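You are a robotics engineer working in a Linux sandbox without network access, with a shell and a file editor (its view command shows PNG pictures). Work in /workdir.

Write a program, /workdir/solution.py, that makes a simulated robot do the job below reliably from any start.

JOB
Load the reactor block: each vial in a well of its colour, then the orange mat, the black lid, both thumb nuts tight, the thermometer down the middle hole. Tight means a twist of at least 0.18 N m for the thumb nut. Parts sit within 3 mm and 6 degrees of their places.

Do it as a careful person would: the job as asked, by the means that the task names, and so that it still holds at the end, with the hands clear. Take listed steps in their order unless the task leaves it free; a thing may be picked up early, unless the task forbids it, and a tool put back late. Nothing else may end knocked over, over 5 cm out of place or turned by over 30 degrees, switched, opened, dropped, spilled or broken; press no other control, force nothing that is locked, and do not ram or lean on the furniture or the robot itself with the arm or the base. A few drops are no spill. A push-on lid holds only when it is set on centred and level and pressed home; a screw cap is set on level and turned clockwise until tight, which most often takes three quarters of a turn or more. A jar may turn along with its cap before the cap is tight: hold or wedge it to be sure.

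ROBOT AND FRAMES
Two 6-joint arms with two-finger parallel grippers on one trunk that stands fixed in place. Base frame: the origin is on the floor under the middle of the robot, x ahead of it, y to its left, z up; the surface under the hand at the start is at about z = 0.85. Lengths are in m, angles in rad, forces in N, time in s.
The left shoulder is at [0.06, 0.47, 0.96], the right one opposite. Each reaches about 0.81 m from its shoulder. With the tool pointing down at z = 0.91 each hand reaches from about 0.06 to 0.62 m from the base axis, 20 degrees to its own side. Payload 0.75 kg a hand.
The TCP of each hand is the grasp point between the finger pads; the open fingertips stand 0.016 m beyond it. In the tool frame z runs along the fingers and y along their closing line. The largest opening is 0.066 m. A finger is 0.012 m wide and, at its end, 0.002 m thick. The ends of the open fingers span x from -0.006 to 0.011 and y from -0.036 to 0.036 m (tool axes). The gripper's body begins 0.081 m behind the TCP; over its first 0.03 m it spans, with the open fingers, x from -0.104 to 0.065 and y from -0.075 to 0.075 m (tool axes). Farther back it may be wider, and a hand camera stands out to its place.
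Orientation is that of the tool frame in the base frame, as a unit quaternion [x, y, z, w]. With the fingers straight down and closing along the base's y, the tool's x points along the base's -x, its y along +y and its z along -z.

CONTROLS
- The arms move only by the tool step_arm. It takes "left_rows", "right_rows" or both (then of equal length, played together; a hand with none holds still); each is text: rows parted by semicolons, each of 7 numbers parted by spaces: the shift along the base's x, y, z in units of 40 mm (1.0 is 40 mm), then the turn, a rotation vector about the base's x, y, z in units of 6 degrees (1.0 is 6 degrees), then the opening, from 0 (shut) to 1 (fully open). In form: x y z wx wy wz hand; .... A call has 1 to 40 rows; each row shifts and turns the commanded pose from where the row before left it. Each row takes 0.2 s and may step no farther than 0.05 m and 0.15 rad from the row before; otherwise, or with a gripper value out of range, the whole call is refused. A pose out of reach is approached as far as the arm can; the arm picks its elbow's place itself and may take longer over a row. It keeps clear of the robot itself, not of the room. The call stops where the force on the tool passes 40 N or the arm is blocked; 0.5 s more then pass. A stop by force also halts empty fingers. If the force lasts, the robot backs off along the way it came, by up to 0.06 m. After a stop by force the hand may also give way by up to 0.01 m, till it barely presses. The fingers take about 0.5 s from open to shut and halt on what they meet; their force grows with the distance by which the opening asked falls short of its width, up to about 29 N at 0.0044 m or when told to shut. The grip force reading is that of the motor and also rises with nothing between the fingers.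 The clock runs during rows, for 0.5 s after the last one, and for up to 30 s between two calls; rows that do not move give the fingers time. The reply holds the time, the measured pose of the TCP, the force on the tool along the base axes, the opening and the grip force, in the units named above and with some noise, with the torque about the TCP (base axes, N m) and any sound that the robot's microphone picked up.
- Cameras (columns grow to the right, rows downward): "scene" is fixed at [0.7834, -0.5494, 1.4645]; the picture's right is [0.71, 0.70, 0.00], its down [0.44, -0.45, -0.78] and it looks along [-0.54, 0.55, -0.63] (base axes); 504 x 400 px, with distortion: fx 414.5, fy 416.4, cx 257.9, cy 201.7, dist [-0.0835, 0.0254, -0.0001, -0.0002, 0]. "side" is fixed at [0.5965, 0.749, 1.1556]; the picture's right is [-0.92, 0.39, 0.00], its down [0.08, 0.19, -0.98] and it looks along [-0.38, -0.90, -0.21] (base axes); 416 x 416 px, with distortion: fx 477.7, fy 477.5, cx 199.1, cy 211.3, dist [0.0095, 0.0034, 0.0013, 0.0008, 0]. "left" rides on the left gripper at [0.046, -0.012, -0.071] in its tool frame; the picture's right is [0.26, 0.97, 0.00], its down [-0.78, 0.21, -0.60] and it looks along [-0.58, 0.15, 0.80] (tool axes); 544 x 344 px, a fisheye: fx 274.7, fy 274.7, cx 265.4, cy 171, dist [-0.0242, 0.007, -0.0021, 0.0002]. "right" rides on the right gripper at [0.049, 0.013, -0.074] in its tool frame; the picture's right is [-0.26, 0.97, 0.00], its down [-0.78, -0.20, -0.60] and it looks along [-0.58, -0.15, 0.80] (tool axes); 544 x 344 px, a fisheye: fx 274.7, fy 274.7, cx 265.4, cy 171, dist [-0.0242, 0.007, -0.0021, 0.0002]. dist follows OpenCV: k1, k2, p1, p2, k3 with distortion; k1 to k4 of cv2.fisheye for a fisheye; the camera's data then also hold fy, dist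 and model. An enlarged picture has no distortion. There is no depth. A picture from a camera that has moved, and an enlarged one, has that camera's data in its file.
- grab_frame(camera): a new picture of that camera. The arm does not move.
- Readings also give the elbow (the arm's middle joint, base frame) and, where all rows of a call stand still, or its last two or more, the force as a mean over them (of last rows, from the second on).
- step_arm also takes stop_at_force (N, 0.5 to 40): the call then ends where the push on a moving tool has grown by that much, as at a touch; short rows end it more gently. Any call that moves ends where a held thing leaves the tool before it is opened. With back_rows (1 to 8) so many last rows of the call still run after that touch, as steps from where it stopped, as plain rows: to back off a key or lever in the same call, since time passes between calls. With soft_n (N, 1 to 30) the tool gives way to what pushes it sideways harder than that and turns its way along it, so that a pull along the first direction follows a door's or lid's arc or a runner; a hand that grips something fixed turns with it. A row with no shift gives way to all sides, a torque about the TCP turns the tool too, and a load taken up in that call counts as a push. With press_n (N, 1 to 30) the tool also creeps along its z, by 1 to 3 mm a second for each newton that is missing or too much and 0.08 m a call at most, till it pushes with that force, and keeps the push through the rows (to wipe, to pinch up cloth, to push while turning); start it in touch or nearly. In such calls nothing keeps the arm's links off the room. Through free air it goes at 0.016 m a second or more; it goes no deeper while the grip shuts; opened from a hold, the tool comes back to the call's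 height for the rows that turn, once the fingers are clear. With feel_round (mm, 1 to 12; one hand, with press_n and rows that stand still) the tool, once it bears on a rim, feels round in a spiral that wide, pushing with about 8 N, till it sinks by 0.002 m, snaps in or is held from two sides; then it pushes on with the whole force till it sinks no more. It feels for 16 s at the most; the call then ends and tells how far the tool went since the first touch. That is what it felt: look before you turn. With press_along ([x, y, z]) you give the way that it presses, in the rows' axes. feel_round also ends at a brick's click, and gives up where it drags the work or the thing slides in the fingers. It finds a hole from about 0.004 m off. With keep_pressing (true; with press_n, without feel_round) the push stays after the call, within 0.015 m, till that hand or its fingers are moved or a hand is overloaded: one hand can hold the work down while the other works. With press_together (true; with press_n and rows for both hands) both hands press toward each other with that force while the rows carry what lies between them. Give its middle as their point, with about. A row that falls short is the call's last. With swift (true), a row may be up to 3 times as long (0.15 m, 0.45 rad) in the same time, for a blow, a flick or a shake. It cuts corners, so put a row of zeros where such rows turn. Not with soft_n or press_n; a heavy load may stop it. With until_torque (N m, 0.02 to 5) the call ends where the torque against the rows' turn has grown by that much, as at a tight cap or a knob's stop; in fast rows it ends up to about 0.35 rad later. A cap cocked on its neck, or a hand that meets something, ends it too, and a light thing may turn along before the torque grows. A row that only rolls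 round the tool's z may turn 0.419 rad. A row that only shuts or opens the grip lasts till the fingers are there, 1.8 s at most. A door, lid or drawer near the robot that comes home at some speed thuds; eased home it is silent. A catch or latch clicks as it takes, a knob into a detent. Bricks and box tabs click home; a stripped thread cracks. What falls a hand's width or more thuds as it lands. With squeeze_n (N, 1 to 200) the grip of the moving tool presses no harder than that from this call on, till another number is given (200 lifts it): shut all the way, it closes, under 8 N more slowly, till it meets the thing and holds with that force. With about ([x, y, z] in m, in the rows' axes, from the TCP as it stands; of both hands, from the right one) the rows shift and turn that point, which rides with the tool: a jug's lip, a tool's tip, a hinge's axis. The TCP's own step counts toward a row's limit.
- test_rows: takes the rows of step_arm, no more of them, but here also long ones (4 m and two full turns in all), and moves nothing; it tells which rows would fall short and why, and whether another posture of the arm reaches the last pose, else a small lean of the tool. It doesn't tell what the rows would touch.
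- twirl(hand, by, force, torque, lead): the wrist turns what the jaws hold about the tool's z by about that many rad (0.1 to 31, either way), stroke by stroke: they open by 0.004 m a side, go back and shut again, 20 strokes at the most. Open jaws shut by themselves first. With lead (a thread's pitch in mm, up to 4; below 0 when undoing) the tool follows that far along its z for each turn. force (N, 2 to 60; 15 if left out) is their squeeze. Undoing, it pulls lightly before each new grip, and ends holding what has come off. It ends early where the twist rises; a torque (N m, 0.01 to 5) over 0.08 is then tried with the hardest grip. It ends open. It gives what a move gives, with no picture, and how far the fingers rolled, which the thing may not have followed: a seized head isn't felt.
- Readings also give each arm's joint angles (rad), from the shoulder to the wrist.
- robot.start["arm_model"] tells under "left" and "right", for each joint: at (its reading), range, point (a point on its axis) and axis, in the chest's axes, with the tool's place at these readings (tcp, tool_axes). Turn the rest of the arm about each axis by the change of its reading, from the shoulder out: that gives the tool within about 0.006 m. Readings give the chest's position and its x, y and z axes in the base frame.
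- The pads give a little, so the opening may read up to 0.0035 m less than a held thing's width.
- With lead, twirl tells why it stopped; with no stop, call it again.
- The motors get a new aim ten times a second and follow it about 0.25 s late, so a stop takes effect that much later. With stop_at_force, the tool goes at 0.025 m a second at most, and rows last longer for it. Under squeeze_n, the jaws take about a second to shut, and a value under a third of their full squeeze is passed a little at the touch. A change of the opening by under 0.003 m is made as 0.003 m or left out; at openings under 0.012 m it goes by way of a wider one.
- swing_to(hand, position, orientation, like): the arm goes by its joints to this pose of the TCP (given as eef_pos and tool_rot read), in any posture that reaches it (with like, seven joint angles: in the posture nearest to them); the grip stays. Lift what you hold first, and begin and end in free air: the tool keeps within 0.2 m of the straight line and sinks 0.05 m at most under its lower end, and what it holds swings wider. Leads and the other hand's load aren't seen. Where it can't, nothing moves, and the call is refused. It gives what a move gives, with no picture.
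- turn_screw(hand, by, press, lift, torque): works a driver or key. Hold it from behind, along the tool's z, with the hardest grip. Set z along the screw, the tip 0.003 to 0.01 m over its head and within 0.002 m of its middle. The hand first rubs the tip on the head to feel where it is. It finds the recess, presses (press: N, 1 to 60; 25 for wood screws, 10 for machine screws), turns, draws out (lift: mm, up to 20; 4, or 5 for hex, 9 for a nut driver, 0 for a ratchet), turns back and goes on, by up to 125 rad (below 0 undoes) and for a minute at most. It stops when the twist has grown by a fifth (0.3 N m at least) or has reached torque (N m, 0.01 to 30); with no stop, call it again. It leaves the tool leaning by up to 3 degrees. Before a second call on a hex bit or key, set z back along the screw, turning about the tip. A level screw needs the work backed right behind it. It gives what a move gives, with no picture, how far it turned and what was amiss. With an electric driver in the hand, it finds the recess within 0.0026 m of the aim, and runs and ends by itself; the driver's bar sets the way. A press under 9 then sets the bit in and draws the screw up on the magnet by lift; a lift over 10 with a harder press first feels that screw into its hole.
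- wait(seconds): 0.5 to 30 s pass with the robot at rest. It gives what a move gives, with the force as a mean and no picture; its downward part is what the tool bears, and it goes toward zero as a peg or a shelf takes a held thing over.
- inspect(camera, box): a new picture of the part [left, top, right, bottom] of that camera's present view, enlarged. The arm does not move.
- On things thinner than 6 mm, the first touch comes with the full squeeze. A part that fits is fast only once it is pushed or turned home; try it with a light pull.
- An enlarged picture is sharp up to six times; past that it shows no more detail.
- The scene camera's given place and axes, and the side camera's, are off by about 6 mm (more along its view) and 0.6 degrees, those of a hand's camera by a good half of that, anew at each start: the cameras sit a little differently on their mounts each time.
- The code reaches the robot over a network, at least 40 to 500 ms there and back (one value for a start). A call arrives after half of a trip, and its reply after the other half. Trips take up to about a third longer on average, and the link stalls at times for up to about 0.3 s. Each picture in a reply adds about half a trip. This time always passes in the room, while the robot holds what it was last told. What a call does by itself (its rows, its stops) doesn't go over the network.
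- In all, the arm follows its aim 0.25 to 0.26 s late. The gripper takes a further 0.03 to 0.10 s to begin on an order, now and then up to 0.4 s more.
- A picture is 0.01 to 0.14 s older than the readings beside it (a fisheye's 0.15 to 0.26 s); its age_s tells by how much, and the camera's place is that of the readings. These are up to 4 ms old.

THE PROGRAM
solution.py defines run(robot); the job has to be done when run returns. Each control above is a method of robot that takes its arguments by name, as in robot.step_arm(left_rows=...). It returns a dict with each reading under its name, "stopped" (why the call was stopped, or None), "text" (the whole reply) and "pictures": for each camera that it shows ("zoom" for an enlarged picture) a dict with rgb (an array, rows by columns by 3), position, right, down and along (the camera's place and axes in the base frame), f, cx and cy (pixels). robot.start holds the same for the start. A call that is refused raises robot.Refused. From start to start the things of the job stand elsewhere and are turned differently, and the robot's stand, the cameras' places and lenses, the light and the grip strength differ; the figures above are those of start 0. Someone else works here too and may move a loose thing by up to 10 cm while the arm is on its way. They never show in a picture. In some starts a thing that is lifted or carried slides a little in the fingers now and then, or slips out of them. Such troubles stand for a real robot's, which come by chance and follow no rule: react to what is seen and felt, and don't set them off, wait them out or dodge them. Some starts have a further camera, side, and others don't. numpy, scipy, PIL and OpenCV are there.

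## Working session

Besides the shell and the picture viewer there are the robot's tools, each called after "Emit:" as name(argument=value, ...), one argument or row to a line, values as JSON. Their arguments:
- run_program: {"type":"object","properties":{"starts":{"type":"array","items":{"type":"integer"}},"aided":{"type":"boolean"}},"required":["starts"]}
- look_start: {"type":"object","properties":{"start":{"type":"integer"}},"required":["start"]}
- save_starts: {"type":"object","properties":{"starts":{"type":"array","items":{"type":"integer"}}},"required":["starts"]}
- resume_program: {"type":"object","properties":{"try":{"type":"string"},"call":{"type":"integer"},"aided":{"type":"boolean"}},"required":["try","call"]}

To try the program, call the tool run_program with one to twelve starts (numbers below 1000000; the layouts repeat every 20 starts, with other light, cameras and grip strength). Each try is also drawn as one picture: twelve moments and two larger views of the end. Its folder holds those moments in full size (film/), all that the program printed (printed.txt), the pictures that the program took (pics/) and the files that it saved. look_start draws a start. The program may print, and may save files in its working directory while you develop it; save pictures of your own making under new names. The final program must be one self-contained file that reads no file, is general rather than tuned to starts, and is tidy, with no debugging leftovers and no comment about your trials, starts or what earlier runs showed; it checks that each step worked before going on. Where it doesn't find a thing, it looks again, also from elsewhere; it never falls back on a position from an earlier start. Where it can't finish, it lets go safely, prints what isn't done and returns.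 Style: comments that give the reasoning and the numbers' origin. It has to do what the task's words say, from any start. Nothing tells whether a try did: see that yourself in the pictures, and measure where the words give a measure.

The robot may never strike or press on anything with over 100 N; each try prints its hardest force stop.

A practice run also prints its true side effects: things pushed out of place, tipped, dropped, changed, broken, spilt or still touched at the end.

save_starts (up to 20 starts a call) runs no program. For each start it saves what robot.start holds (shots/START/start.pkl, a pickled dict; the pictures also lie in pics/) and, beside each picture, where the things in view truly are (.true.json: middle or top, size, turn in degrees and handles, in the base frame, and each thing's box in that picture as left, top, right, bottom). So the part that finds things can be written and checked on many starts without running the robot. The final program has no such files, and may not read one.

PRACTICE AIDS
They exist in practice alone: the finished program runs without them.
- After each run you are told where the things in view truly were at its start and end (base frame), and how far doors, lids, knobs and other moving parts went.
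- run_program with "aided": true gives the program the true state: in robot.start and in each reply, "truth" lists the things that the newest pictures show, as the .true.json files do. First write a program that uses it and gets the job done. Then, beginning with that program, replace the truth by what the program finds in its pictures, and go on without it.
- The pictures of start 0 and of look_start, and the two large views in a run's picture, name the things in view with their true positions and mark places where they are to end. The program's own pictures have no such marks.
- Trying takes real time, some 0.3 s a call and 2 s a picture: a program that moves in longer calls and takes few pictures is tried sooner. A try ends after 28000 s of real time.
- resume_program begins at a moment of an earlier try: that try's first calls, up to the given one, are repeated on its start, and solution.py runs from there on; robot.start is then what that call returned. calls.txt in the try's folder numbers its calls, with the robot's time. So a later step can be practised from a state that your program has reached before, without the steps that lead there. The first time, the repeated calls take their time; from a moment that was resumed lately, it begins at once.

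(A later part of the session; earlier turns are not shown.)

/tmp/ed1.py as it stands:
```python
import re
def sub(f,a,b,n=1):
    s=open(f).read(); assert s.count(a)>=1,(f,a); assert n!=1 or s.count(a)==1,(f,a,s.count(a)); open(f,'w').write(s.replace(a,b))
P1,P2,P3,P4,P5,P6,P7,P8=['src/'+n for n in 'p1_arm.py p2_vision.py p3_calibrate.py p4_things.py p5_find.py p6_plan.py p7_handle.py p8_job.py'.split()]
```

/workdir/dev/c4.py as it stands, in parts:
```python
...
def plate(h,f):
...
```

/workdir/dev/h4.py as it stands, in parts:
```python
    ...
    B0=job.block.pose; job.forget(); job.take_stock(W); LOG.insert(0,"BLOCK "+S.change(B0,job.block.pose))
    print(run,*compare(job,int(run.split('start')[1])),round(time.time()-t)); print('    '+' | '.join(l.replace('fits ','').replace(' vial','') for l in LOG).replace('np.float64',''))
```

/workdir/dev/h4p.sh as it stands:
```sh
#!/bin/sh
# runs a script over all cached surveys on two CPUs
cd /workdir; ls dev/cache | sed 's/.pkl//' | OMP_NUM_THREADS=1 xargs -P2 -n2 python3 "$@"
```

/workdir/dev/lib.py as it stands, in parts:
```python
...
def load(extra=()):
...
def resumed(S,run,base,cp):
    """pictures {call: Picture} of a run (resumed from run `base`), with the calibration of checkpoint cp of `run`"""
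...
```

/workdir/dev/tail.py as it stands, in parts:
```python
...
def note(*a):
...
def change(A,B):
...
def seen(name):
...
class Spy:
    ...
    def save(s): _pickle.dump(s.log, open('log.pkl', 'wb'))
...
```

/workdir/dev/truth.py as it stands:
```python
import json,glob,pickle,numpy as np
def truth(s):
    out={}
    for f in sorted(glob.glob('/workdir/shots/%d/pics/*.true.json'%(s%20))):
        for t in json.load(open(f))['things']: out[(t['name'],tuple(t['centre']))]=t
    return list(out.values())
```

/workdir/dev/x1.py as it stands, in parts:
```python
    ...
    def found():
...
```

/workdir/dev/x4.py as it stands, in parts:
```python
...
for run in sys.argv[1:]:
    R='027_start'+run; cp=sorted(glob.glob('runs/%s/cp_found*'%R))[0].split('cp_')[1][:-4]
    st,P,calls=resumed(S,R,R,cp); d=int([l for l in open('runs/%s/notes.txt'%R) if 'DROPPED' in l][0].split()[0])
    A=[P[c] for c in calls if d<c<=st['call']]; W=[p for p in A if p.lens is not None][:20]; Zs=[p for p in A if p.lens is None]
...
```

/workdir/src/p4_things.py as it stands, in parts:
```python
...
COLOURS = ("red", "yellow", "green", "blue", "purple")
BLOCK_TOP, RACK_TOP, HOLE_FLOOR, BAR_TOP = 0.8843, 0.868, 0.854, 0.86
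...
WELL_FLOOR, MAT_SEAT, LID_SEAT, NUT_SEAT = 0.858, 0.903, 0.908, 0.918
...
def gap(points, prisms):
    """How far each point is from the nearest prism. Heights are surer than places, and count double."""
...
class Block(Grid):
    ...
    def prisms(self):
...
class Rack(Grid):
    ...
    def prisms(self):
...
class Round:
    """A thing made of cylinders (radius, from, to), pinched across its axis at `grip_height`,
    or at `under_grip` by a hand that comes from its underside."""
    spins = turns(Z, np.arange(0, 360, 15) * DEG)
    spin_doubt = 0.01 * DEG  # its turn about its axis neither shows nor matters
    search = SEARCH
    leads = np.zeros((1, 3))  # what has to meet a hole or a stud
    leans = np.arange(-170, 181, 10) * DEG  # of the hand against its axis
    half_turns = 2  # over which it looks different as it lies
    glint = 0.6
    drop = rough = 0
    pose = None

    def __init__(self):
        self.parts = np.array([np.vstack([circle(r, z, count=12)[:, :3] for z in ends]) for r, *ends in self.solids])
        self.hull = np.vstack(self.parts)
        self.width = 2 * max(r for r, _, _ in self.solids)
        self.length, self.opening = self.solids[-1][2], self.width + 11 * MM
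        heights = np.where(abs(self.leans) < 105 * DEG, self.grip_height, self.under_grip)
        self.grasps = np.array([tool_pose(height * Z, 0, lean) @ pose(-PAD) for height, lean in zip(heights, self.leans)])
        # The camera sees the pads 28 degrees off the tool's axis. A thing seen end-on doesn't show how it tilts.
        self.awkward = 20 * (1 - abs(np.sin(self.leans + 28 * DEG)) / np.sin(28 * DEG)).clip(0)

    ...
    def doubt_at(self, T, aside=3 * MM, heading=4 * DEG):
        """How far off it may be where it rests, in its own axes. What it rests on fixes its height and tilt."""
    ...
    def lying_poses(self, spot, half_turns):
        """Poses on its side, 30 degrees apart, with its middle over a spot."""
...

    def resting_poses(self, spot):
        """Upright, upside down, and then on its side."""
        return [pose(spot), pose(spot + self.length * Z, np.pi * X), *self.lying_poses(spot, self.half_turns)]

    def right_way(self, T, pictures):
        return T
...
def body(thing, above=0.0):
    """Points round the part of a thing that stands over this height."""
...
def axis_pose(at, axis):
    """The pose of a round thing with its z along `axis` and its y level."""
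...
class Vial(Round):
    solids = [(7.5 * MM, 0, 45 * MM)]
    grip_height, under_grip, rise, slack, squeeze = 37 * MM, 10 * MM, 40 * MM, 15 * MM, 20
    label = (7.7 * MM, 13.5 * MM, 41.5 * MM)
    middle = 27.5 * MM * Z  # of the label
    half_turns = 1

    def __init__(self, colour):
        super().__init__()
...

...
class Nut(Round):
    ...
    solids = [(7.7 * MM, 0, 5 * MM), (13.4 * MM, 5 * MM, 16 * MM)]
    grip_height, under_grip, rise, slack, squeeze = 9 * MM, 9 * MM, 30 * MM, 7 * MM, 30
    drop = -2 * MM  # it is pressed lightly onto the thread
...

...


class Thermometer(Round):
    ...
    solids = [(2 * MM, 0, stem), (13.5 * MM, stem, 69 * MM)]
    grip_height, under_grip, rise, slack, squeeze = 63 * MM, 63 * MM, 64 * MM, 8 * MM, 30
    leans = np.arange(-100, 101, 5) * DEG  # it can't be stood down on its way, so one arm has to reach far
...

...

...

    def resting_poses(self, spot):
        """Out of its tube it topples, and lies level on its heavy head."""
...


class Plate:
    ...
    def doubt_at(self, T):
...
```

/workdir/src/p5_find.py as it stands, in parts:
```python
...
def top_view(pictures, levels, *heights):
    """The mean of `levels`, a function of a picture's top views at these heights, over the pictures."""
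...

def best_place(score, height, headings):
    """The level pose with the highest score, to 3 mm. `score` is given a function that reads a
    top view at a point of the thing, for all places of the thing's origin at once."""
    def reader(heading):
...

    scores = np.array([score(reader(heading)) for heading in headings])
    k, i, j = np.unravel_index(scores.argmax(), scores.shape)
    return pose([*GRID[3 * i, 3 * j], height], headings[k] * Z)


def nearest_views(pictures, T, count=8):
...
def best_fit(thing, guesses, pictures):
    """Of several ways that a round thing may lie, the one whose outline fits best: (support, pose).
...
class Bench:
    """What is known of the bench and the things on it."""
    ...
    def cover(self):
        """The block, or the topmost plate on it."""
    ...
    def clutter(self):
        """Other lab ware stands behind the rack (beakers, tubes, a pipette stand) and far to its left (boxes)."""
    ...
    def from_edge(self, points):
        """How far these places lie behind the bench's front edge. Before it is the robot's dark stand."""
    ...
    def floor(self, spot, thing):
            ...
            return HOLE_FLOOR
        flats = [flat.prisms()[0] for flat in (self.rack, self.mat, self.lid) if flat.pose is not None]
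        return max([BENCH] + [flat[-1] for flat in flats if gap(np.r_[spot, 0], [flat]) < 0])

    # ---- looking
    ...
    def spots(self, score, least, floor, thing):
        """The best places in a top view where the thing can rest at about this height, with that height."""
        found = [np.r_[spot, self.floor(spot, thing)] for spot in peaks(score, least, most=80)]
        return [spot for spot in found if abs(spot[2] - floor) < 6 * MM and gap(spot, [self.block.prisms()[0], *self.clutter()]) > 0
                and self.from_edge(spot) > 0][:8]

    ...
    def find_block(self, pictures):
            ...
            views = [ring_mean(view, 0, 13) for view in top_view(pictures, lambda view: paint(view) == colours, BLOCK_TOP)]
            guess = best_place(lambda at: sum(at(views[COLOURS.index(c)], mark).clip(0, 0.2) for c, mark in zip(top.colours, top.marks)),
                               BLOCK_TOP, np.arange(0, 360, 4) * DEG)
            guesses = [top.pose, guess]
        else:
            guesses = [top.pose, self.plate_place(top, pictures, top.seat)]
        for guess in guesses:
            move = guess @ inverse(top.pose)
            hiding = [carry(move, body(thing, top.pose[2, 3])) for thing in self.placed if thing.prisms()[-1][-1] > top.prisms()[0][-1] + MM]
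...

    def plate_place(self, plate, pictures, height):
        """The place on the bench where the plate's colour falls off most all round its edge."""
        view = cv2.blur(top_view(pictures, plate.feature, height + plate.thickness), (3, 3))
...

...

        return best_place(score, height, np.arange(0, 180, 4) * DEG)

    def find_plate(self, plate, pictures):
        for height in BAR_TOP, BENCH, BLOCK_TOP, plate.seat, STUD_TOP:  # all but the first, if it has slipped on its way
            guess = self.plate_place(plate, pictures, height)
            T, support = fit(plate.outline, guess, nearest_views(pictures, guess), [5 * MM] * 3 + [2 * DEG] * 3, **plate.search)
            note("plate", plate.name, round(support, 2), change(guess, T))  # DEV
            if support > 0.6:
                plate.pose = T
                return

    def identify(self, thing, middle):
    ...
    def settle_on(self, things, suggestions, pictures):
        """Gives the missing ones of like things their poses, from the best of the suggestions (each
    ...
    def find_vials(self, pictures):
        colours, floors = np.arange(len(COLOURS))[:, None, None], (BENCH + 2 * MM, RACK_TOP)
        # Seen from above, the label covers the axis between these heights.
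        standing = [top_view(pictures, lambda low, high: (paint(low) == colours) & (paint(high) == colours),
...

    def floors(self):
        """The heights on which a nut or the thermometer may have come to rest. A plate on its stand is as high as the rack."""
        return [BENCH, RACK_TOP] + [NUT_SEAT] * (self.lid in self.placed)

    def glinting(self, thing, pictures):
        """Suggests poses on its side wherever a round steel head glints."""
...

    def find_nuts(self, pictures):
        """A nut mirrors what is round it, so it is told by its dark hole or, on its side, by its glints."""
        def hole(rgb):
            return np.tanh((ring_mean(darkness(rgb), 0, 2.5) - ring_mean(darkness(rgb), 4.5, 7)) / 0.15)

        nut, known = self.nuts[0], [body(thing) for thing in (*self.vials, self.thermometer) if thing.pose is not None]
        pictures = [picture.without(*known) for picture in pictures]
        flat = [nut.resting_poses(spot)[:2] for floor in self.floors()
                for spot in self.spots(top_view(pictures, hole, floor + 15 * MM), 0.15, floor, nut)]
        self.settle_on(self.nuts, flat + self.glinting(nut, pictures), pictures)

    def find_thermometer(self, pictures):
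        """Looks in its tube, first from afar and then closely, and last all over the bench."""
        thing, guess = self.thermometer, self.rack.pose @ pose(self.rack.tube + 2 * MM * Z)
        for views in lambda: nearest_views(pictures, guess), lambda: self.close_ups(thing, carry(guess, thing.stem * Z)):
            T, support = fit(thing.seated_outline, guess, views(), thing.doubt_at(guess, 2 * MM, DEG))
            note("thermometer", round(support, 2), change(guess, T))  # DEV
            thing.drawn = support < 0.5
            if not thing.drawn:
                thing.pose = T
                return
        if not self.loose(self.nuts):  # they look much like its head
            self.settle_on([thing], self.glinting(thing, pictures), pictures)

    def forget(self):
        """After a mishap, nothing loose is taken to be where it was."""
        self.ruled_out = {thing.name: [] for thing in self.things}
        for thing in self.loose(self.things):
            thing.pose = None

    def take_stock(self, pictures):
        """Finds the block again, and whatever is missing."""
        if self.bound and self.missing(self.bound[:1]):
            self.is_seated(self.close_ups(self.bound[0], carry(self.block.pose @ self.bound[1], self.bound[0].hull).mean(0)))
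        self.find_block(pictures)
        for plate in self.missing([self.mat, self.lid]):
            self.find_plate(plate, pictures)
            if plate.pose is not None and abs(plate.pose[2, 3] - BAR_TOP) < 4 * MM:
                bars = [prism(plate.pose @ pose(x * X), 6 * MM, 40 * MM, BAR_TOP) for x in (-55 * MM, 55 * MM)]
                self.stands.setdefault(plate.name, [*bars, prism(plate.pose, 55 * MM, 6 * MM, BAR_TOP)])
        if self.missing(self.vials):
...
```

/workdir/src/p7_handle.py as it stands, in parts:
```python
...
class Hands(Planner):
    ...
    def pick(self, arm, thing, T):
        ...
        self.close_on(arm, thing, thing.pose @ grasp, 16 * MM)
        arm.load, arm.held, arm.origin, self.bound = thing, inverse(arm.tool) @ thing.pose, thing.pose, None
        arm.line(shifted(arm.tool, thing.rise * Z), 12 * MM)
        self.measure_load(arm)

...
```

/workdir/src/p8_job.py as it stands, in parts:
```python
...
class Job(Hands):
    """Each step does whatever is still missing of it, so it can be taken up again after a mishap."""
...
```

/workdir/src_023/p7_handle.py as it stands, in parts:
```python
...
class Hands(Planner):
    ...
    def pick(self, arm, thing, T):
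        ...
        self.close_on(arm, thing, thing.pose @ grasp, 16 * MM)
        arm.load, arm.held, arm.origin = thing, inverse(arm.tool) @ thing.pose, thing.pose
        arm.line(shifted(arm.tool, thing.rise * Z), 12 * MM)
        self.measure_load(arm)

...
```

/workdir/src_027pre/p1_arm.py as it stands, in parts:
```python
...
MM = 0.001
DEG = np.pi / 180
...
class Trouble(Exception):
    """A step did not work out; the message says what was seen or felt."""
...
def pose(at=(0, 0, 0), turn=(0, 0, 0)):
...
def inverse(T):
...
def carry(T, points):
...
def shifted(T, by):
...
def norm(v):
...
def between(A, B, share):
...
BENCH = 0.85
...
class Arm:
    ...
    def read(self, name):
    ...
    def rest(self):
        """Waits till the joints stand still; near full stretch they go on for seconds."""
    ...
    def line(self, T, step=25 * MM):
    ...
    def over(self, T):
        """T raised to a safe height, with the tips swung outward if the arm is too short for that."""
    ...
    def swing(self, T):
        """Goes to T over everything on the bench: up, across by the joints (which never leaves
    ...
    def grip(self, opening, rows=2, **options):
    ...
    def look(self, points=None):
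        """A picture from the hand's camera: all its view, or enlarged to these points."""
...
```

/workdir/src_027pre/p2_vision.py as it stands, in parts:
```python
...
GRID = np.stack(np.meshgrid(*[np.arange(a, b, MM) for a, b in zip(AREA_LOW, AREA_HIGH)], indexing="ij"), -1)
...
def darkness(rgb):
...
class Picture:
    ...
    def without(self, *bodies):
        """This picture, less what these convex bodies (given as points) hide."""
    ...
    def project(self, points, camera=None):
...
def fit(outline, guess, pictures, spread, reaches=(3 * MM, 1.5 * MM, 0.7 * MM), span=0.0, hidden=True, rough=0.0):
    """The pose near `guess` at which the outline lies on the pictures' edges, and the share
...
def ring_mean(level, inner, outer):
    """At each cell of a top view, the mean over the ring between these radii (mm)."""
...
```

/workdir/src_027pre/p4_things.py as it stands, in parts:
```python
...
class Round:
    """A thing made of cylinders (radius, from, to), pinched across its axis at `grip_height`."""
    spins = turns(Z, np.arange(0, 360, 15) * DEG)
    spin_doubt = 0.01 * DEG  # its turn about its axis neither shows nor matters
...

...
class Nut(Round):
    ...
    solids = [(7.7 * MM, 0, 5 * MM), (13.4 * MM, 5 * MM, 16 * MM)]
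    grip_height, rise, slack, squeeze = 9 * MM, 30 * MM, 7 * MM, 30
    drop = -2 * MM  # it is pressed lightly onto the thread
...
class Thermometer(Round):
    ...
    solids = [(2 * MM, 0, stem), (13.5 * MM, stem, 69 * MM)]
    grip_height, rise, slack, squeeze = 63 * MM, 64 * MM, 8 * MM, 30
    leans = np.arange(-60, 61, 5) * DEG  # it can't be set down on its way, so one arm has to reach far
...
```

```bash
cd /workdir; python3 - <<'E'
exec(open('/tmp/ed1.py').read())
sub(P5,'''def best_place(score, height, headings):
    """The level pose with the highest score, to 3 mm. `score` is given a function that reads a
    top view at a point of the thing, for all places of the thing's origin at once."""''','''def best_places(score, height, headings, count=3):
    """The level poses with the highest scores, to 3 mm and 2 cm apart. `score` is given a function that
    reads a top view at a point of the thing, for all places of the thing's origin at once."""''')
sub(P5,'''    scores = np.array([score(reader(heading)) for heading in headings])
    k, i, j = np.unravel_index(scores.argmax(), scores.shape)
    return pose([*GRID[3 * i, 3 * j], height], headings[k] * Z)
''','''    scores, places = np.array([score(reader(heading)) for heading in headings]), GRID[::3, ::3]
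    for _ in range(count):
        k, i, j = np.unravel_index(scores.argmax(), scores.shape)
        yield pose([*places[i, j], height], headings[k] * Z)
        scores[:, norm(places - places[i, j]) < 20 * MM] = -np.inf
''')
sub(P5,'''            guess = best_place(lambda at: sum(at(views[COLOURS.index(c)], mark).clip(0, 0.2) for c, mark in zip(top.colours, top.marks)),
                               BLOCK_TOP, np.arange(0, 360, 4) * DEG)
            guesses = [top.pose, guess]
        else:
            guesses = [top.pose, self.plate_place(top, pictures, top.seat)]
        for guess in guesses:
''','''            guesses = best_places(lambda at: sum(at(views[COLOURS.index(c)], mark).clip(0, 0.2) for c, mark in zip(top.colours, top.marks)),
                                  BLOCK_TOP, np.arange(0, 360, 4) * DEG)
        else:
            guesses = self.plate_places(top, pictures, top.seat)
        for guess in top.pose, *guesses:
''')
sub(P5,'''    def plate_place(self, plate, pictures, height):
        """The place on the bench where''','''    def plate_places(self, plate, pictures, height):
        """The places on the bench where''')
sub(P5,"return best_place(score, height, np.arange(0, 180, 4) * DEG)","return best_places(score, height, np.arange(0, 180, 4) * DEG)")
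sub(P5,'''            guess = self.plate_place(plate, pictures, height)
            T, support = fit(plate.outline, guess, nearest_views(pictures, guess), [5 * MM] * 3 + [2 * DEG] * 3, **plate.search)
            note("plate", plate.name, round(support, 2), change(guess, T))  # DEV
            if support > 0.6:
                plate.pose = T
                return
''','''            for guess in self.plate_places(plate, pictures, height):
                T, support = fit(plate.outline, guess, nearest_views(pictures, guess), [5 * MM] * 3 + [2 * DEG] * 3, **plate.search)
                note("plate", plate.name, round(support, 2), change(guess, T))  # DEV
                if support > 0.6:
                    plate.pose = T
                    return
''')
s=open(P5).read(); a=s.index("    def glinting"); b=s.index("    def forget")
s=s[:a]+'''    def find_nuts(self, pictures):
        """A nut mirrors what is round it, so it is told by its dark hole or, on its side, by its glints."""
        def hole(rgb):
            return np.tanh((ring_mean(darkness(rgb), 0, 2.5) - ring_mean(darkness(rgb), 4.5, 7)) / 0.15)

        nuts, suggestions = self.nuts, []
        known = [body(thing) for thing in (*self.vials, self.thermometer) if thing.pose is not None]
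        pictures = [picture.without(*known) for picture in pictures]
        for floor in self.floors():
            holes = top_view(pictures, hole, floor + 15 * MM)
            glints = ring_mean(top_view(pictures, roughness, floor + 13 * MM), 0, 10)
            suggestions += [nuts[0].resting_poses(spot)[:2] for spot in self.spots(holes, 0.15, floor, nuts[0])]
            suggestions += [nuts[0].resting_poses(spot)[2:] for spot in self.spots(glints, 0.6, floor, nuts[0])]
        self.settle_on(nuts, suggestions, pictures)

    def thermometer_places(self, pictures, height):
        """Where the thermometer may lie: its stem and its head make a T of sharp edges, with none round it."""
        view, stem = cv2.blur(top_view(pictures, roughness, height), (4, 4)), range(-58, -15, 7)

        def score(at):
            def levels(*points):
                return [at(view, MM * np.array([x, y, 0])) for x, y in points]

            return (np.min(levels(*((x, 0) for x in stem)), 0) + np.min(levels((0, -8), (0, 0), (0, 8)), 0)
                    - np.mean(levels(*itertools.product(stem, (-9, 9))), 0) - np.mean(levels((-75, 0), (20, 0), (0, 24), (0, -24)), 0))

        places = best_places(score, height, np.arange(0, 360, 4) * DEG, 6)
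        return [axis_pose(T[:3, 3], T[:3, 0]) @ pose(-self.thermometer.middle) for T in places]

    def find_thermometer(self, pictures):
        """Looks in its tube, first from afar and then closely, and last all over the bench."""
        thing, guess = self.thermometer, self.rack.pose @ pose(self.rack.tube + 2 * MM * Z)
        for views in lambda: nearest_views(pictures, guess), lambda: self.close_ups(thing, carry(guess, thing.stem * Z)):
            T, support = fit(thing.seated_outline, guess, views(), thing.doubt_at(guess, 2 * MM, DEG))
            note("thermometer", round(support, 2), change(guess, T))  # DEV
            thing.drawn = support < 0.5
            if not thing.drawn:
                thing.pose = T
                return
        self.settle_on([thing], [[T] for floor in self.floors() for T in self.thermometer_places(pictures, floor + thing.width / 2)], pictures)

'''+s[b:]
open(P5,'w').write(s)
sub(P4,"    glint = 0.6\n","")
E
cat > dev/x5.py <<'E'
from lib import *
S=load(); MM=.001; S.note=lambda *a:print('  ',*[str(x).replace('np.float64','') for x in a])
TR={'601':(0.295, 0.272,-78),'604':(0.547, -0.353,29),'606':(0.223, 0.509,31),'610':(0.324, -0.271,-156),'615':(0.583, -0.125,-132)}
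for run in sys.argv[1:]:
    R='027_start'+run; cp=sorted(glob.glob('runs/%s/cp_found*'%R))[0].split('cp_')[1][:-4]
    st,P,calls=resumed(S,R,R,cp); d=int([l for l in open('runs/%s/notes.txt'%R) if 'DROPPED' in l][0].split()[0])
    A=[P[c] for c in calls if d<c<=st['call']]; W=[p for p in A if p.lens is not None][:20]; Zs=[p for p in A if p.lens is None]
    arms=list({id(p.arm):p.arm for p in W}.values()); job=S.Job.__new__(S.Job); S.Bench.__init__(job,arms); job.block.pose,job.rack.pose=st['block'],st['rack']; job.block.colours=st['colours']
    print('==',run,TR[run])
    def close_ups(thing,middle):
        V=[p for p in Zs if S.norm(p.project(middle[None])[0]-272)<140][:2]
        print('   ','ZOOM' if V else 'nozoom',thing.name); return V or S.nearest_views(W,S.pose(middle))
    job.close_ups=close_ups; job.forget(); job.take_stock(W)
    print([(t.name[:3],round(t.pose[2,2]),round(S.carry(t.pose,t.length/2*S.Z)[2],3)) if t.pose is not None else t.name for t in job.vials+job.nuts])
    th=job.thermometer; print('thermo',None if th.pose is None else S.carry(th.pose,.0345*S.Z).round(3).tolist())
E
echo 601 604 610 615 606 | OMP_NUM_THREADS=1 timeout 500 xargs -P2 -n1 python3 dev/x5.py | sed 's/np.float64//g'
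```

```text
== 604 (0.547, -0.353, 29)
   find block 0.99 0.0 0.0 -0.0 / 0.0 0.0 0.0
   plate orange mat 0.9 1.3 -3.8 -0.5 / -0.1 0.6 -0.1
   plate black lid 0.95 -3.3 -3.0 -0.7 / 0.7 -1.9 0.3
   fits red vial [(0.95, 1), (0.92, 1), (0.34, 0)]
   fits yellow vial [(0.91, 1), (0.88, -1), (0.49, 0), (0.47, 0)]
    ZOOM yellow vial
   close yellow vial 0.92 -1 [0.54 0.23 0.87]
   fits green vial [(0.85, 1), (0.81, 1), (0.46, 0)]
   fits blue vial [(0.84, 1), (0.8, 1)]
   fits purple vial [(0.81, 1), (0.77, 1)]
   thermometer 0.14 -3.2 -0.4 2.7 / 0.8 -0.1 0.0
    ZOOM thermometer
   thermometer 0.23 0.0 0.1 0.3 / 0.1 -0.0 0.0
   fits thermometer [(0.86, 0), (0.48, 0), (0.44, 0), (0.36, 0)]
    nozoom thermometer
   close thermometer 0.86 0 [ 0.54 -0.33  0.86]
   fits thumb nut [(0.89, 1), (0.84, 1), (0.55, -1), (0.52, 0)]
    ZOOM thumb nut
   close thumb nut 0.95 1 [ 0.53 -0.06  0.88]
    ZOOM thumb nut
   close thumb nut 0.92 1 [0.37 0.1  0.88]
[('red', 1, (0.874)), ('yel', 1, (0.875)), ('gre', 1, (0.874)), ('blu', 1, (0.874)), ('pur', 1, (0.874)), ('red', 1, (0.874)), ('yel', -1, (0.874)), ('gre', 1, (0.873)), ('blu', 1, (0.875)), ('pur', 1, (0.875)), ('thu', 1, (0.874)), ('thu', 1, (0.877))]
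thermo [0.547, -0.353, 0.863]
== 601 (0.295, 0.272, -78)
   find block 0.98 0.0 0.0 -0.0 / -0.0 0.0 0.0
   plate orange mat 0.94 3.2 -4.9 -0.9 / 0.1 1.0 1.5
   plate black lid 0.94 -0.5 -4.1 -1.2 / 0.7 0.6 -0.3
   fits red vial [(0.88, 1), (0.84, 1), (0.38, 0)]
   fits yellow vial [(0.92, 1), (0.81, 1), (0.56, 0), (0.49, 0)]
   fits green vial [(0.7, 1), (0.68, 1)]
   fits blue vial [(0.89, 1), (0.89, -1), (0.63, -1), (0.32, 0)]
    ZOOM blue vial
   close blue vial 0.97 -1 [ 0.36 -0.22  0.87]
   fits purple vial [(0.82, 1), (0.82, -1), (0.81, 1)]
   thermometer 0.14 0.5 0.6 2.6 / 0.1 -1.0 -0.0
    ZOOM thermometer
   thermometer 0.29 -0.5 0.7 -0.3 / 0.0 -0.4 0.0
   fits thermometer [(0.39, 0), (0.36, 0), (0.34, 0), (0.33, 0)]
    ZOOM thermometer
   close thermometer 0.3 0 [0.34 0.34 0.86]
    nozoom thermometer
   close thermometer 0.23 0 [ 0.51 -0.01  0.88]
    nozoom thermometer
   close thermometer 0.45 0 [ 0.66 -0.43  0.86]
    nozoom thermometer
   close thermometer 0.44 0 [ 0.38 -0.    0.87]
   fits thumb nut [(0.9, 1), (0.84, 1), (0.7, 0), (0.53, 0)]
    ZOOM thumb nut
   close thumb nut 0.97 1 [0.26 0.15 0.86]
    ZOOM thumb nut
   close thumb nut 0.98 1 [0.37 0.07 0.86]
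[('red', 1, (0.875)), ('yel', 1, (0.874)), ('gre', 1, (0.875)), ('blu', 1, (0.878)), ('pur', 1, (0.878)), ('red', 1, (0.873)), ('yel', 1, (0.876)), ('gre', 1, (0.874)), ('blu', -1, (0.873)), ('pur', 1, (0.875)), ('thu', 1, (0.857)), ('thu', 1, (0.857))]
thermo None
== 610 (0.324, -0.271, -156)
   find block 0.99 0.0 0.0 -0.0 / 0.1 -0.0 0.0
   plate orange mat 0.94 3.8 -3.0 -0.9 / 0.1 0.0 2.0
   plate black lid 0.64 -0.4 -3.7 -0.7 / -1.0 1.2 -0.7
   fits red vial [(0.84, 1), (0.75, 1)]
   fits yellow vial [(0.85, 1), (0.83, 1), (0.47, 0), (0.31, -1)]
   fits green vial [(0.68, 1), (0.67, 1)]
   fits blue vial [(0.84, 1), (0.81, 1), (0.5, 0)]
   fits purple vial [(0.83, 1), (0.69, 1)]
   thermometer 0.2 2.2 -1.4 1.1 / 0.2 0.1 -0.0
    ZOOM thermometer
   thermometer 0.33 -0.9 -0.1 0.6 / 1.2 0.2 0.0
   fits thermometer [(0.66, 0), (0.35, 0), (0.34, 0), (0.32, 0)]
    ZOOM thermometer
   close thermometer 0.52 0 [ 0.33 -0.3   0.89]
   fits thumb nut [(0.88, 1), (0.87, 1), (0.55, 0), (0.52, 0)]
    ZOOM thumb nut
   close thumb nut 0.93 1 [0.31 0.04 0.86]
    ZOOM thumb nut
   close thumb nut 0.94 1 [ 0.53 -0.01  0.88]
[('red', 1, (0.874)), ('yel', 1, (0.874)), ('gre', 1, (0.874)), ('blu', 1, (0.875)), ('pur', 1, (0.875)), ('red', 1, (0.892)), ('yel', 1, (0.874)), ('gre', 1, (0.874)), ('blu', 1, (0.874)), ('pur', 1, (0.875)), ('thu', 1, (0.858)), ('thu', 1, (0.877))]
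thermo [0.309, -0.321, 0.887]
== 615 (0.583, -0.125, -132)
   find block 0.99 -0.0 -0.0 0.0 / 0.0 0.0 -0.0
   plate orange mat 0.95 3.1 1.5 -0.1 / 0.1 -0.0 0.9
   plate black lid 0.93 -1.7 -7.9 -1.2 / 0.7 1.0 -0.7
   fits red vial [(0.86, 1), (0.83, 1)]
   fits yellow vial [(0.86, 1), (0.84, 1), (0.39, 0), (0.28, -1)]
   fits green vial [(0.8, 1), (0.77, 1)]
   fits blue vial [(0.88, 1), (0.65, 1), (0.44, 0)]
   fits purple vial [(0.8, 1), (0.7, -1), (0.44, 0)]
    ZOOM purple vial
   close purple vial 0.98 -1 [0.28 0.26 0.87]
   thermometer 0.14 -1.4 0.8 1.4 / -0.4 -0.1 0.0
    ZOOM thermometer
   thermometer 0.2 1.1 1.0 0.8 / 0.6 -0.0 -0.0
   fits thermometer [(0.38, 0), (0.37, 0), (0.36, 0), (0.35, 0)]
    nozoom thermometer
   close thermometer 0.42 0 [ 0.39 -0.17  0.86]
    ZOOM thermometer
   close thermometer 0.41 0 [0.38 0.25 0.86]
    nozoom thermometer
   close thermometer 0.38 0 [ 0.21 -0.39  0.86]
    nozoom thermometer
   close thermometer 0.3 0 [ 0.22 -0.13  0.86]
   fits thumb nut [(0.9, 1), (0.86, 1), (0.5, 0), (0.5, 0)]
    ZOOM thumb nut
   close thumb nut 0.92 1 [0.36 0.1  0.88]
    ZOOM thumb nut
   close thumb nut 0.92 1 [0.41 0.01 0.86]
[('red', 1, (0.875)), ('yel', 1, (0.875)), ('gre', 1, (0.876)), ('blu', 1, (0.875)), ('pur', 1, (0.875)), ('red', 1, (0.875)), ('yel', 1, (0.875)), ('gre', 1, (0.874)), ('blu', 1, (0.876)), ('pur', -1, (0.874)), ('thu', 1, (0.877)), ('thu', 1, (0.859))]
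thermo None
== 606 (0.223, 0.509, 31)
   find block 0.93 0.0 0.0 0.0 / 0.0 0.0 0.0
   plate orange mat 0.94 1.4 -0.8 -0.6 / -0.0 0.6 1.6
   plate black lid 0.93 0.3 -1.6 -0.6 / 0.3 -2.9 0.5
   fits red vial [(0.89, 1), (0.84, 1), (0.44, 0), (0.34, 0)]
   fits yellow vial [(0.83, 1), (0.83, 1), (0.62, 0), (0.5, 0)]
   fits green vial [(0.67, 1), (0.54, -1), (0.35, 0)]
    ZOOM green vial
   close green vial 0.87 -1 [0.45 0.39 0.87]
   fits blue vial [(0.8, 1), (0.78, 1)]
   fits purple vial [(0.87, 1), (0.76, 1)]
   thermometer 0.13 -0.4 -0.0 -2.5 / 0.7 1.0 0.0
    ZOOM thermometer
   thermometer 0.23 -1.2 -0.2 1.9 / -0.4 -0.2 -0.0
   fits thermometer [(0.38, 0), (0.36, 0), (0.33, 0), (0.32, 0)]
    ZOOM thermometer
   close thermometer 0.3 0 [ 0.21 -0.12  0.86]
    nozoom thermometer
   close thermometer 0.39 0 [0.34 0.02 0.86]
    nozoom thermometer
   close thermometer 0.27 0 [ 0.2  -0.27  0.86]
    nozoom thermometer
   close thermometer 0.36 0 [ 0.35 -0.07  0.86]
   fits thumb nut [(0.84, 1), (0.79, 1), (0.49, 0), (0.49, 0)]
    ZOOM thumb nut
   close thumb nut 0.95 1 [0.35 0.31 0.86]
    ZOOM thumb nut
   close thumb nut 0.92 1 [0.27 0.12 0.86]
[('red', 1, (0.874)), ('yel', 1, (0.875)), ('gre', 1, (0.874)), ('blu', 1, (0.874)), ('pur', 1, (0.873)), ('red', 1, (0.874)), ('yel', 1, (0.875)), ('gre', -1, (0.874)), ('blu', 1, (0.875)), ('pur', 1, (0.875)), ('thu', 1, (0.858)), ('thu', 1, (0.857))]
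thermo None
```

```bash
cd /workdir; cat > dev/x6.py <<'E'
from lib import *
import itertools
S=load(); MM=.001
TR={'601':(0.330,0.279,.85),'604':(0.54, -0.33,.85),'610':(0.33, -0.30,.868),'615':(0.562, -0.105,.85)}
for run in TR:
    f='/tmp/g%s.npy'%run
    if not os.path.exists(f):
        R='027_start'+run; cp=sorted(glob.glob('runs/%s/cp_found*'%R))[0].split('cp_')[1][:-4]
        st,P,calls=resumed(S,R,R,cp); d=int([l for l in open('runs/%s/notes.txt'%R) if 'DROPPED' in l][0].split()[0])
        W=[p for p in [P[c] for c in calls if d<c<=st['call']] if p.lens is not None][:20]
        np.save(f,S.top_view(W,S.roughness,TR[run][2]+.0135))
    g=np.load(f); out=[]
    for name in 'abcde':
        view=cv2.blur(g,(4,4) if name!='e' else (5,5)); head=S.ring_mean(g,0,10); stem=range(-58,-15,7)
        def score(at):
            L=lambda *p:[at(view,MM*np.array([x,y,0])) for x,y in p]
            on=np.array(L(*((x,0) for x in stem))); l,r=(np.array(L(*((x,y) for x in stem))) for y in(-9,9)); H=at(head,np.zeros(3)); B=L((-75,0),(20,0),(0,24),(0,-24))
            if name=='a': return on.min(0)+H-(l+r).mean(0)/2-np.mean(B,0)
            if name=='b': return np.minimum(on.mean(0)-(l+r).mean(0)/2,H-np.mean(B,0))
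            if name=='c': return np.minimum(on.mean(0)-(l+r).mean(0)/2,H-np.max(B,0))
            if name=='d': return np.minimum((on-np.maximum(l,r)).min(0),H-np.mean(B,0))
            if name=='e': return np.minimum(on.min(0)-np.mean(B,0),H-(l+r).mean(0)/2)
        P=list(S.best_places(score,0,np.arange(0,360,4)*S.DEG,25)); d=[S.norm(T[:2,3]-TR[run][:2]) for T in P]; k=int(np.argmin(d)); out.append('%s:%d(%d)'%(name,k,d[k]*1e3))
    print(run,*out)
E
OMP_NUM_THREADS=1 timeout 500 python3 dev/x6.py
```

```text
601 a:23(137) b:13(46) c:9(49) d:7(218) e:5(217)
604 a:14(3) b:1(10) c:11(10) d:19(6) e:6(3)
610 a:6(10) b:1(10) c:1(9) d:13(5) e:3(2)
615 a:15(92) b:3(91) c:3(92) d:15(239) e:14(89)
```

```bash
cd /workdir; python3 - <<'E'
import numpy as np,cv2
np.set_printoptions(precision=2,suppress=True,linewidth=200)
I=[]
for run,(x,y) in {'601':(.31,.275),'604':(.545,-.35),'610':(.325,-.275),'615':(.58,-.125)}.items():
    g=np.load('/tmp/g%s.npy'%run); i,j=int((x-.17)*1000),int((y+.45)*1000); c=g[i-60:i+60,j-60:j+60]; I.append(cv2.resize(np.uint8(c*255),(440,440))); print(run,c.max(),c.shape)
cv2.imwrite('v/a.png',np.hstack(I))
E
```

```text
601 0.95097506 (120, 120)
604 0.862024 (120, 120)
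610 0.95155853 (120, 120)
615 0.9627384 (120, 120)
```

View /workdir/v/a.png

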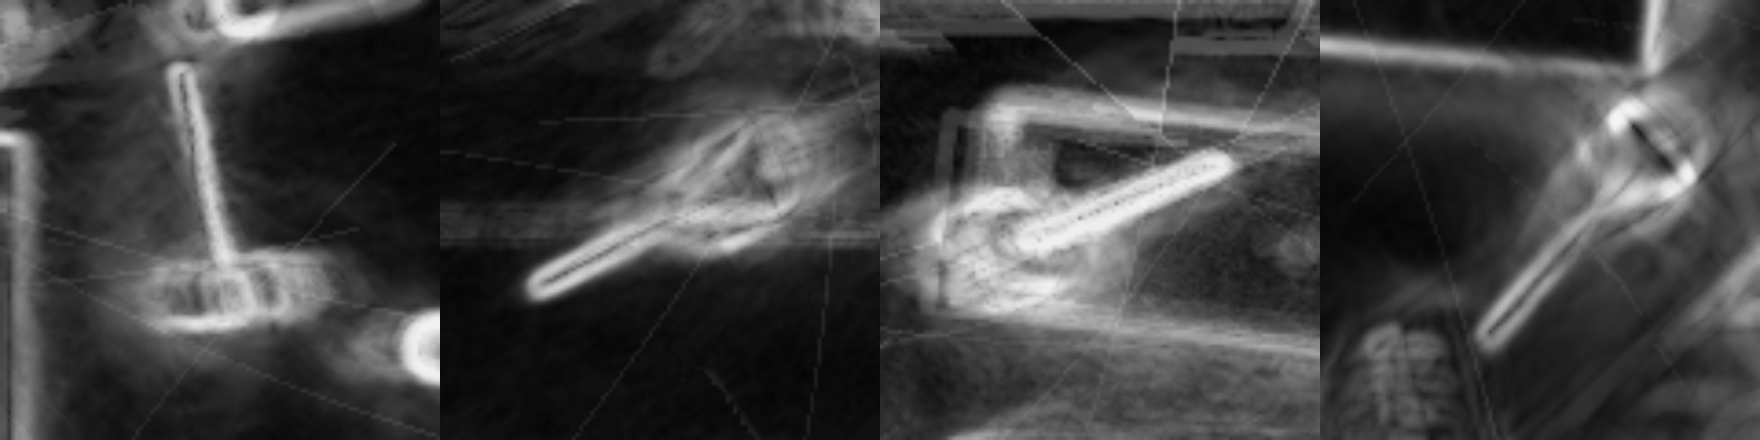

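```bash
cd /workdir; python3 - <<'E'
s=open('dev/x6.py').read()
a=s.index("            if name=='a'"); b=s.index("        P=list")
s=s[:a]+'''            m=on[:5].mean(0); side=np.maximum(l,r)[:5].mean(0); tip=L((-68,0))[0]
            if name=='a': return m-np.maximum(side,tip)
            if name=='b': return np.minimum(m-np.maximum(side,tip),H)
            if name=='c': return (m-np.maximum(side,tip))*H
            if name=='d': return (on.min(0)-np.maximum(side,tip))*H
            if name=='e': return np.minimum(on.min(0)-np.maximum(side,tip),H)
'''+s[b:]
open('dev/x6.py','w').write(s)
E
OMP_NUM_THREADS=1 timeout 500 python3 dev/x6.py
```

```text
601 a:19(265) b:24(108) c:8(255) d:13(0) e:19(279)
604 a:20(7) b:0(7) c:3(6) d:2(3) e:2(7)
610 a:17(6) b:0(6) c:0(6) d:0(5) e:0(3)
615 a:6(140) b:15(218) c:13(111) d:12(1) e:16(3)
```

```bash
cd /workdir; python3 - <<'E'
exec(open('/tmp/ed1.py').read())
s=open(P5).read(); a=s.index("    def thermometer_places"); b=s.index("    def find_thermometer")
s=s[:a]+'''    def thermometer_places(self, pictures, floor):
        """Where a dropped thermometer may lie. It rests level on its heavy head, which glints,
        and its stem makes a line of sharp edges that ends in the air."""
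        thing = self.thermometer
        view = top_view(pictures, roughness, floor + thing.width / 2)
        head, view = ring_mean(view, 0, 10), cv2.blur(view, (4, 4))

        def score(at):
            stem = np.array([[at(view, MM * np.array([x, y, 0])) for x in range(-58, -15, 7)] for y in (0, -9, 9)])
            return at(head, 0 * X) * (stem[0].min(0) - np.maximum(stem[1:, :5].max(0).mean(0), at(view, -68 * MM * X)))

        places = best_places(score, floor + thing.width / 2, np.arange(0, 360, 4) * DEG, 15)
        return [axis_pose(T[:3, 3], T[:3, 0]) @ pose(-thing.middle) for T in places]

'''+s[b:]
open(P5,'w').write(s)
sub(P5,'''        self.settle_on([thing], [[T] for floor in self.floors() for T in self.thermometer_places(pictures, floor + thing.width / 2)], pictures)
''','''        guesses = [T for floor in self.floors() for T in self.thermometer_places(pictures, floor)]
        support, T = max((best_fit(thing, [T], nearest_views(pictures, T)) for T in guesses), key=lambda found: found[0])
        note("dropped thermometer", round(support, 2), carry(T, 0.0345 * Z).round(3).tolist())  # DEV
        thing.pose = T if support > 0.55 else None
''')
sub(P4,'''
    def resting_poses(self, spot):
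        """Out of its tube it topples, and lies level on its heavy head."""
        return self.lying_poses(spot, 2)
''','')
E
echo 601 604 610 615 606 | OMP_NUM_THREADS=1 timeout 500 xargs -P2 -n1 python3 dev/x5.py | sed 's/np.float64//g' | grep "==\|dropped\|thermo "
```

```text
== 601 (0.295, 0.272, -78)
   dropped thermometer 0.7 [0.302, 0.271, 0.863]
thermo [0.302, 0.271, 0.863]
== 604 (0.547, -0.353, 29)
   dropped thermometer 0.86 [0.547, -0.353, 0.863]
thermo [0.547, -0.353, 0.863]
== 610 (0.324, -0.271, -156)
   dropped thermometer 0.8 [0.322, -0.274, 0.881]
thermo [0.322, -0.274, 0.881]
== 615 (0.583, -0.125, -132)
   dropped thermometer 0.9 [0.585, -0.117, 0.863]
thermo [0.585, -0.117, 0.863]
== 606 (0.223, 0.509, 31)
   dropped thermometer 0.42 [0.221, -0.403, 0.881]
thermo None
```

```bash
cd /workdir; python3 - <<'E'
exec(open('/tmp/ed1.py').read())
sub(P4,'''    """A thing made of cylinders (radius, from, to), pinched across its axis at `grip_height`,
    or at `under_grip` by a hand that comes from its underside."""''','''    """A thing made of cylinders (radius, from, to), pinched across its axis at `grip_height`.
    A hand that comes from its underside pinches it `lower`."""''')
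sub(P4,"""        heights = np.where(abs(self.leans) < 105 * DEG, self.grip_height, self.under_grip)
""","""        heights = self.grip_height - self.lower * (abs(self.leans) > 105 * DEG)
""")
sub(P4,"grip_height, under_grip, rise, slack, squeeze = 37 * MM, 10 * MM, 40 * MM, 15 * MM, 20","grip_height, lower, rise, slack, squeeze = 37 * MM, 27 * MM, 40 * MM, 15 * MM, 20")
sub(P4,"grip_height, under_grip, rise, slack, squeeze = 9 * MM, 9 * MM, ","grip_height, rise, slack, squeeze = 9 * MM, ")
sub(P4,"grip_height, under_grip, rise, slack, squeeze = 63 * MM, 63 * MM, ","grip_height, rise, slack, squeeze = 63 * MM, ")
sub(P4,"    drop = rough = 0\n    pose = None\n","    drop = rough = lower = 0\n    pose, carried = None, False\n")
sub(P5,'''    def floors(self):
        """The heights on which a nut or the thermometer may have come to rest. A plate on its stand is as high as the rack."""
        return [BENCH, RACK_TOP] + [NUT_SEAT] * (self.lid in self.placed)

''','')
sub(P5,'''        flats = [flat.prisms()[0] for flat in (self.rack, self.mat, self.lid) if flat.pose is not None]
        return max([BENCH] + [flat[-1] for flat in flats if gap(np.r_[spot, 0], [flat]) < 0])
''','''        flats = [flat.prisms()[0] for flat in (self.rack, self.block, self.mat, self.lid) if flat.pose is not None]
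        return max([BENCH] + [flat[-1] for flat in flats if gap(np.r_[spot, 0], [flat]) < 0])

    def floors(self, things):
        """The heights on which to seek these things. A plate on its stand is as high as the rack.
        What has been carried may have dropped onto the block."""
        return [BENCH, RACK_TOP] + [self.cover().prisms()[0][-1]] * any(thing.carried for thing in things)
''')
sub(P5,'''gap(spot, [self.block.prisms()[0], *self.clutter()]) > 0
                and self.from_edge(spot) > 0][:8]''','''gap(spot, self.clutter()) > 0 and self.from_edge(spot) > 0][:8]''')
sub(P5,"        colours, floors = np.arange(len(COLOURS))[:, None, None], (BENCH + 2 * MM, RACK_TOP)\n",
"        colours, floors = np.arange(len(COLOURS))[:, None, None], [(BENCH + HOLE_FLOOR) / 2, *self.floors(self.vials)[1:]]\n")
sub(P5,"        for floor in self.floors():","        for floor in self.floors(nuts):")
sub(P5,"for floor in self.floors() for T","for floor in self.floors([thing]) for T")
sub(P7,"        arm.load, arm.held, arm.origin, self.bound = thing, inverse(arm.tool) @ thing.pose, thing.pose, None\n",
"        arm.load, arm.held, arm.origin = thing, inverse(arm.tool) @ thing.pose, thing.pose\n        thing.carried, self.bound = True, None\n")
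E
cat > dev/x7.py <<'E'


# dev experiment: things are dropped on purpose, to try the recovery
_thread, _init = Job.thread, Job.__init__
def _init2(self, robot):
    _init(self, robot); self.rng = np.random.default_rng(int(abs(robot.start["pictures"]["left"]["position"][0]) * 1e5) + int(robot.start["pictures"]["left"]["rgb"].sum()))
    self.todrop = [k for k, p in ((Vial, 0.3), (Nut, 0.4), (Thermometer, 0.55)) if self.rng.random() < p]; self.when = self.rng.integers(2, 9)
    note("TODROP", [k.__name__ for k in self.todrop]); print("drops on purpose:", [k.__name__ for k in self.todrop])
def _thread2(self, arm, seat, way, sight):
    kind = type(arm.load)
    if kind in self.todrop and (kind is not Vial or len(self.placed) >= self.when):
        self.todrop.remove(kind); T = seat @ inverse(arm.held)
        if kind is Thermometer: T = between(arm.tool, T, self.rng.uniform(0.1, 0.7))
        elif kind is Nut: T = shifted(T, 0.35 * (self.block.pose - seat)[:3, 3] * [1, 1, 0])
        else: T = shifted(T, self.block.pose[:3, :3] @ [0.015, 0, 0])
        arm.swing(arm.over(T)); arm.grip(arm.load.opening); arm.line(shifted(arm.tool, 0.02 * Z)); arm.look(); note("DROPPED", arm.load.name, seen(arm.load.name)); arm.opening = 0
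        raise Trouble("dropped on purpose")
    _thread(self, arm, seat, way, sight)
_persist = Job.persist
Job.thread, Job.__init__, Job.persist = _thread2, _init2, lambda self, step, tries: _persist(self, step, min(tries, 5))
E
(timeout 500 dev/h4p.sh dev/h4.py > /tmp/h4.out 2>&1); grep -v '^   ' /tmp/h4.out
```

```text
010_start25 [] 3.5 23
010_start26 [] 2.8 19
010_start20 [] 3.0 27
010_start24 [] 3.2 23
010_start37 [] 3.4 26
010_start38 [] 2.8 23
010_start33 [] 3.7 28
010_start34 [] 3.2 29
010_start39 [] 3.8 27
011_start57 [] 3.5 24
018_start40 [] 2.6 27
018_start46 [] 3.9 29
024_start400 [] 4.2 24
024_start403 [] 3.0 19
018_start58 [] 3.9 28
018_start63 [] 3.1 23
024_start404 [] 4.4 23
024_start406 [] 3.0 26
024_start407 ['BAD green vial [ 144. -109.    5.] tilt 4/0'] 3.0 26
024_start408 [] 3.1 24
024_start410 [] 3.4 24
024_start411 [] 5.9 22
024_start414 [] 3.0 25
024_start415 [] 3.5 26
024_start417 [] 3.6 26
024_start418 ['MISSING green vial', 'BAD purple vial [ -63. -131.    2.] tilt 0/0', 'MISSING green vial'] 3.5 26
```

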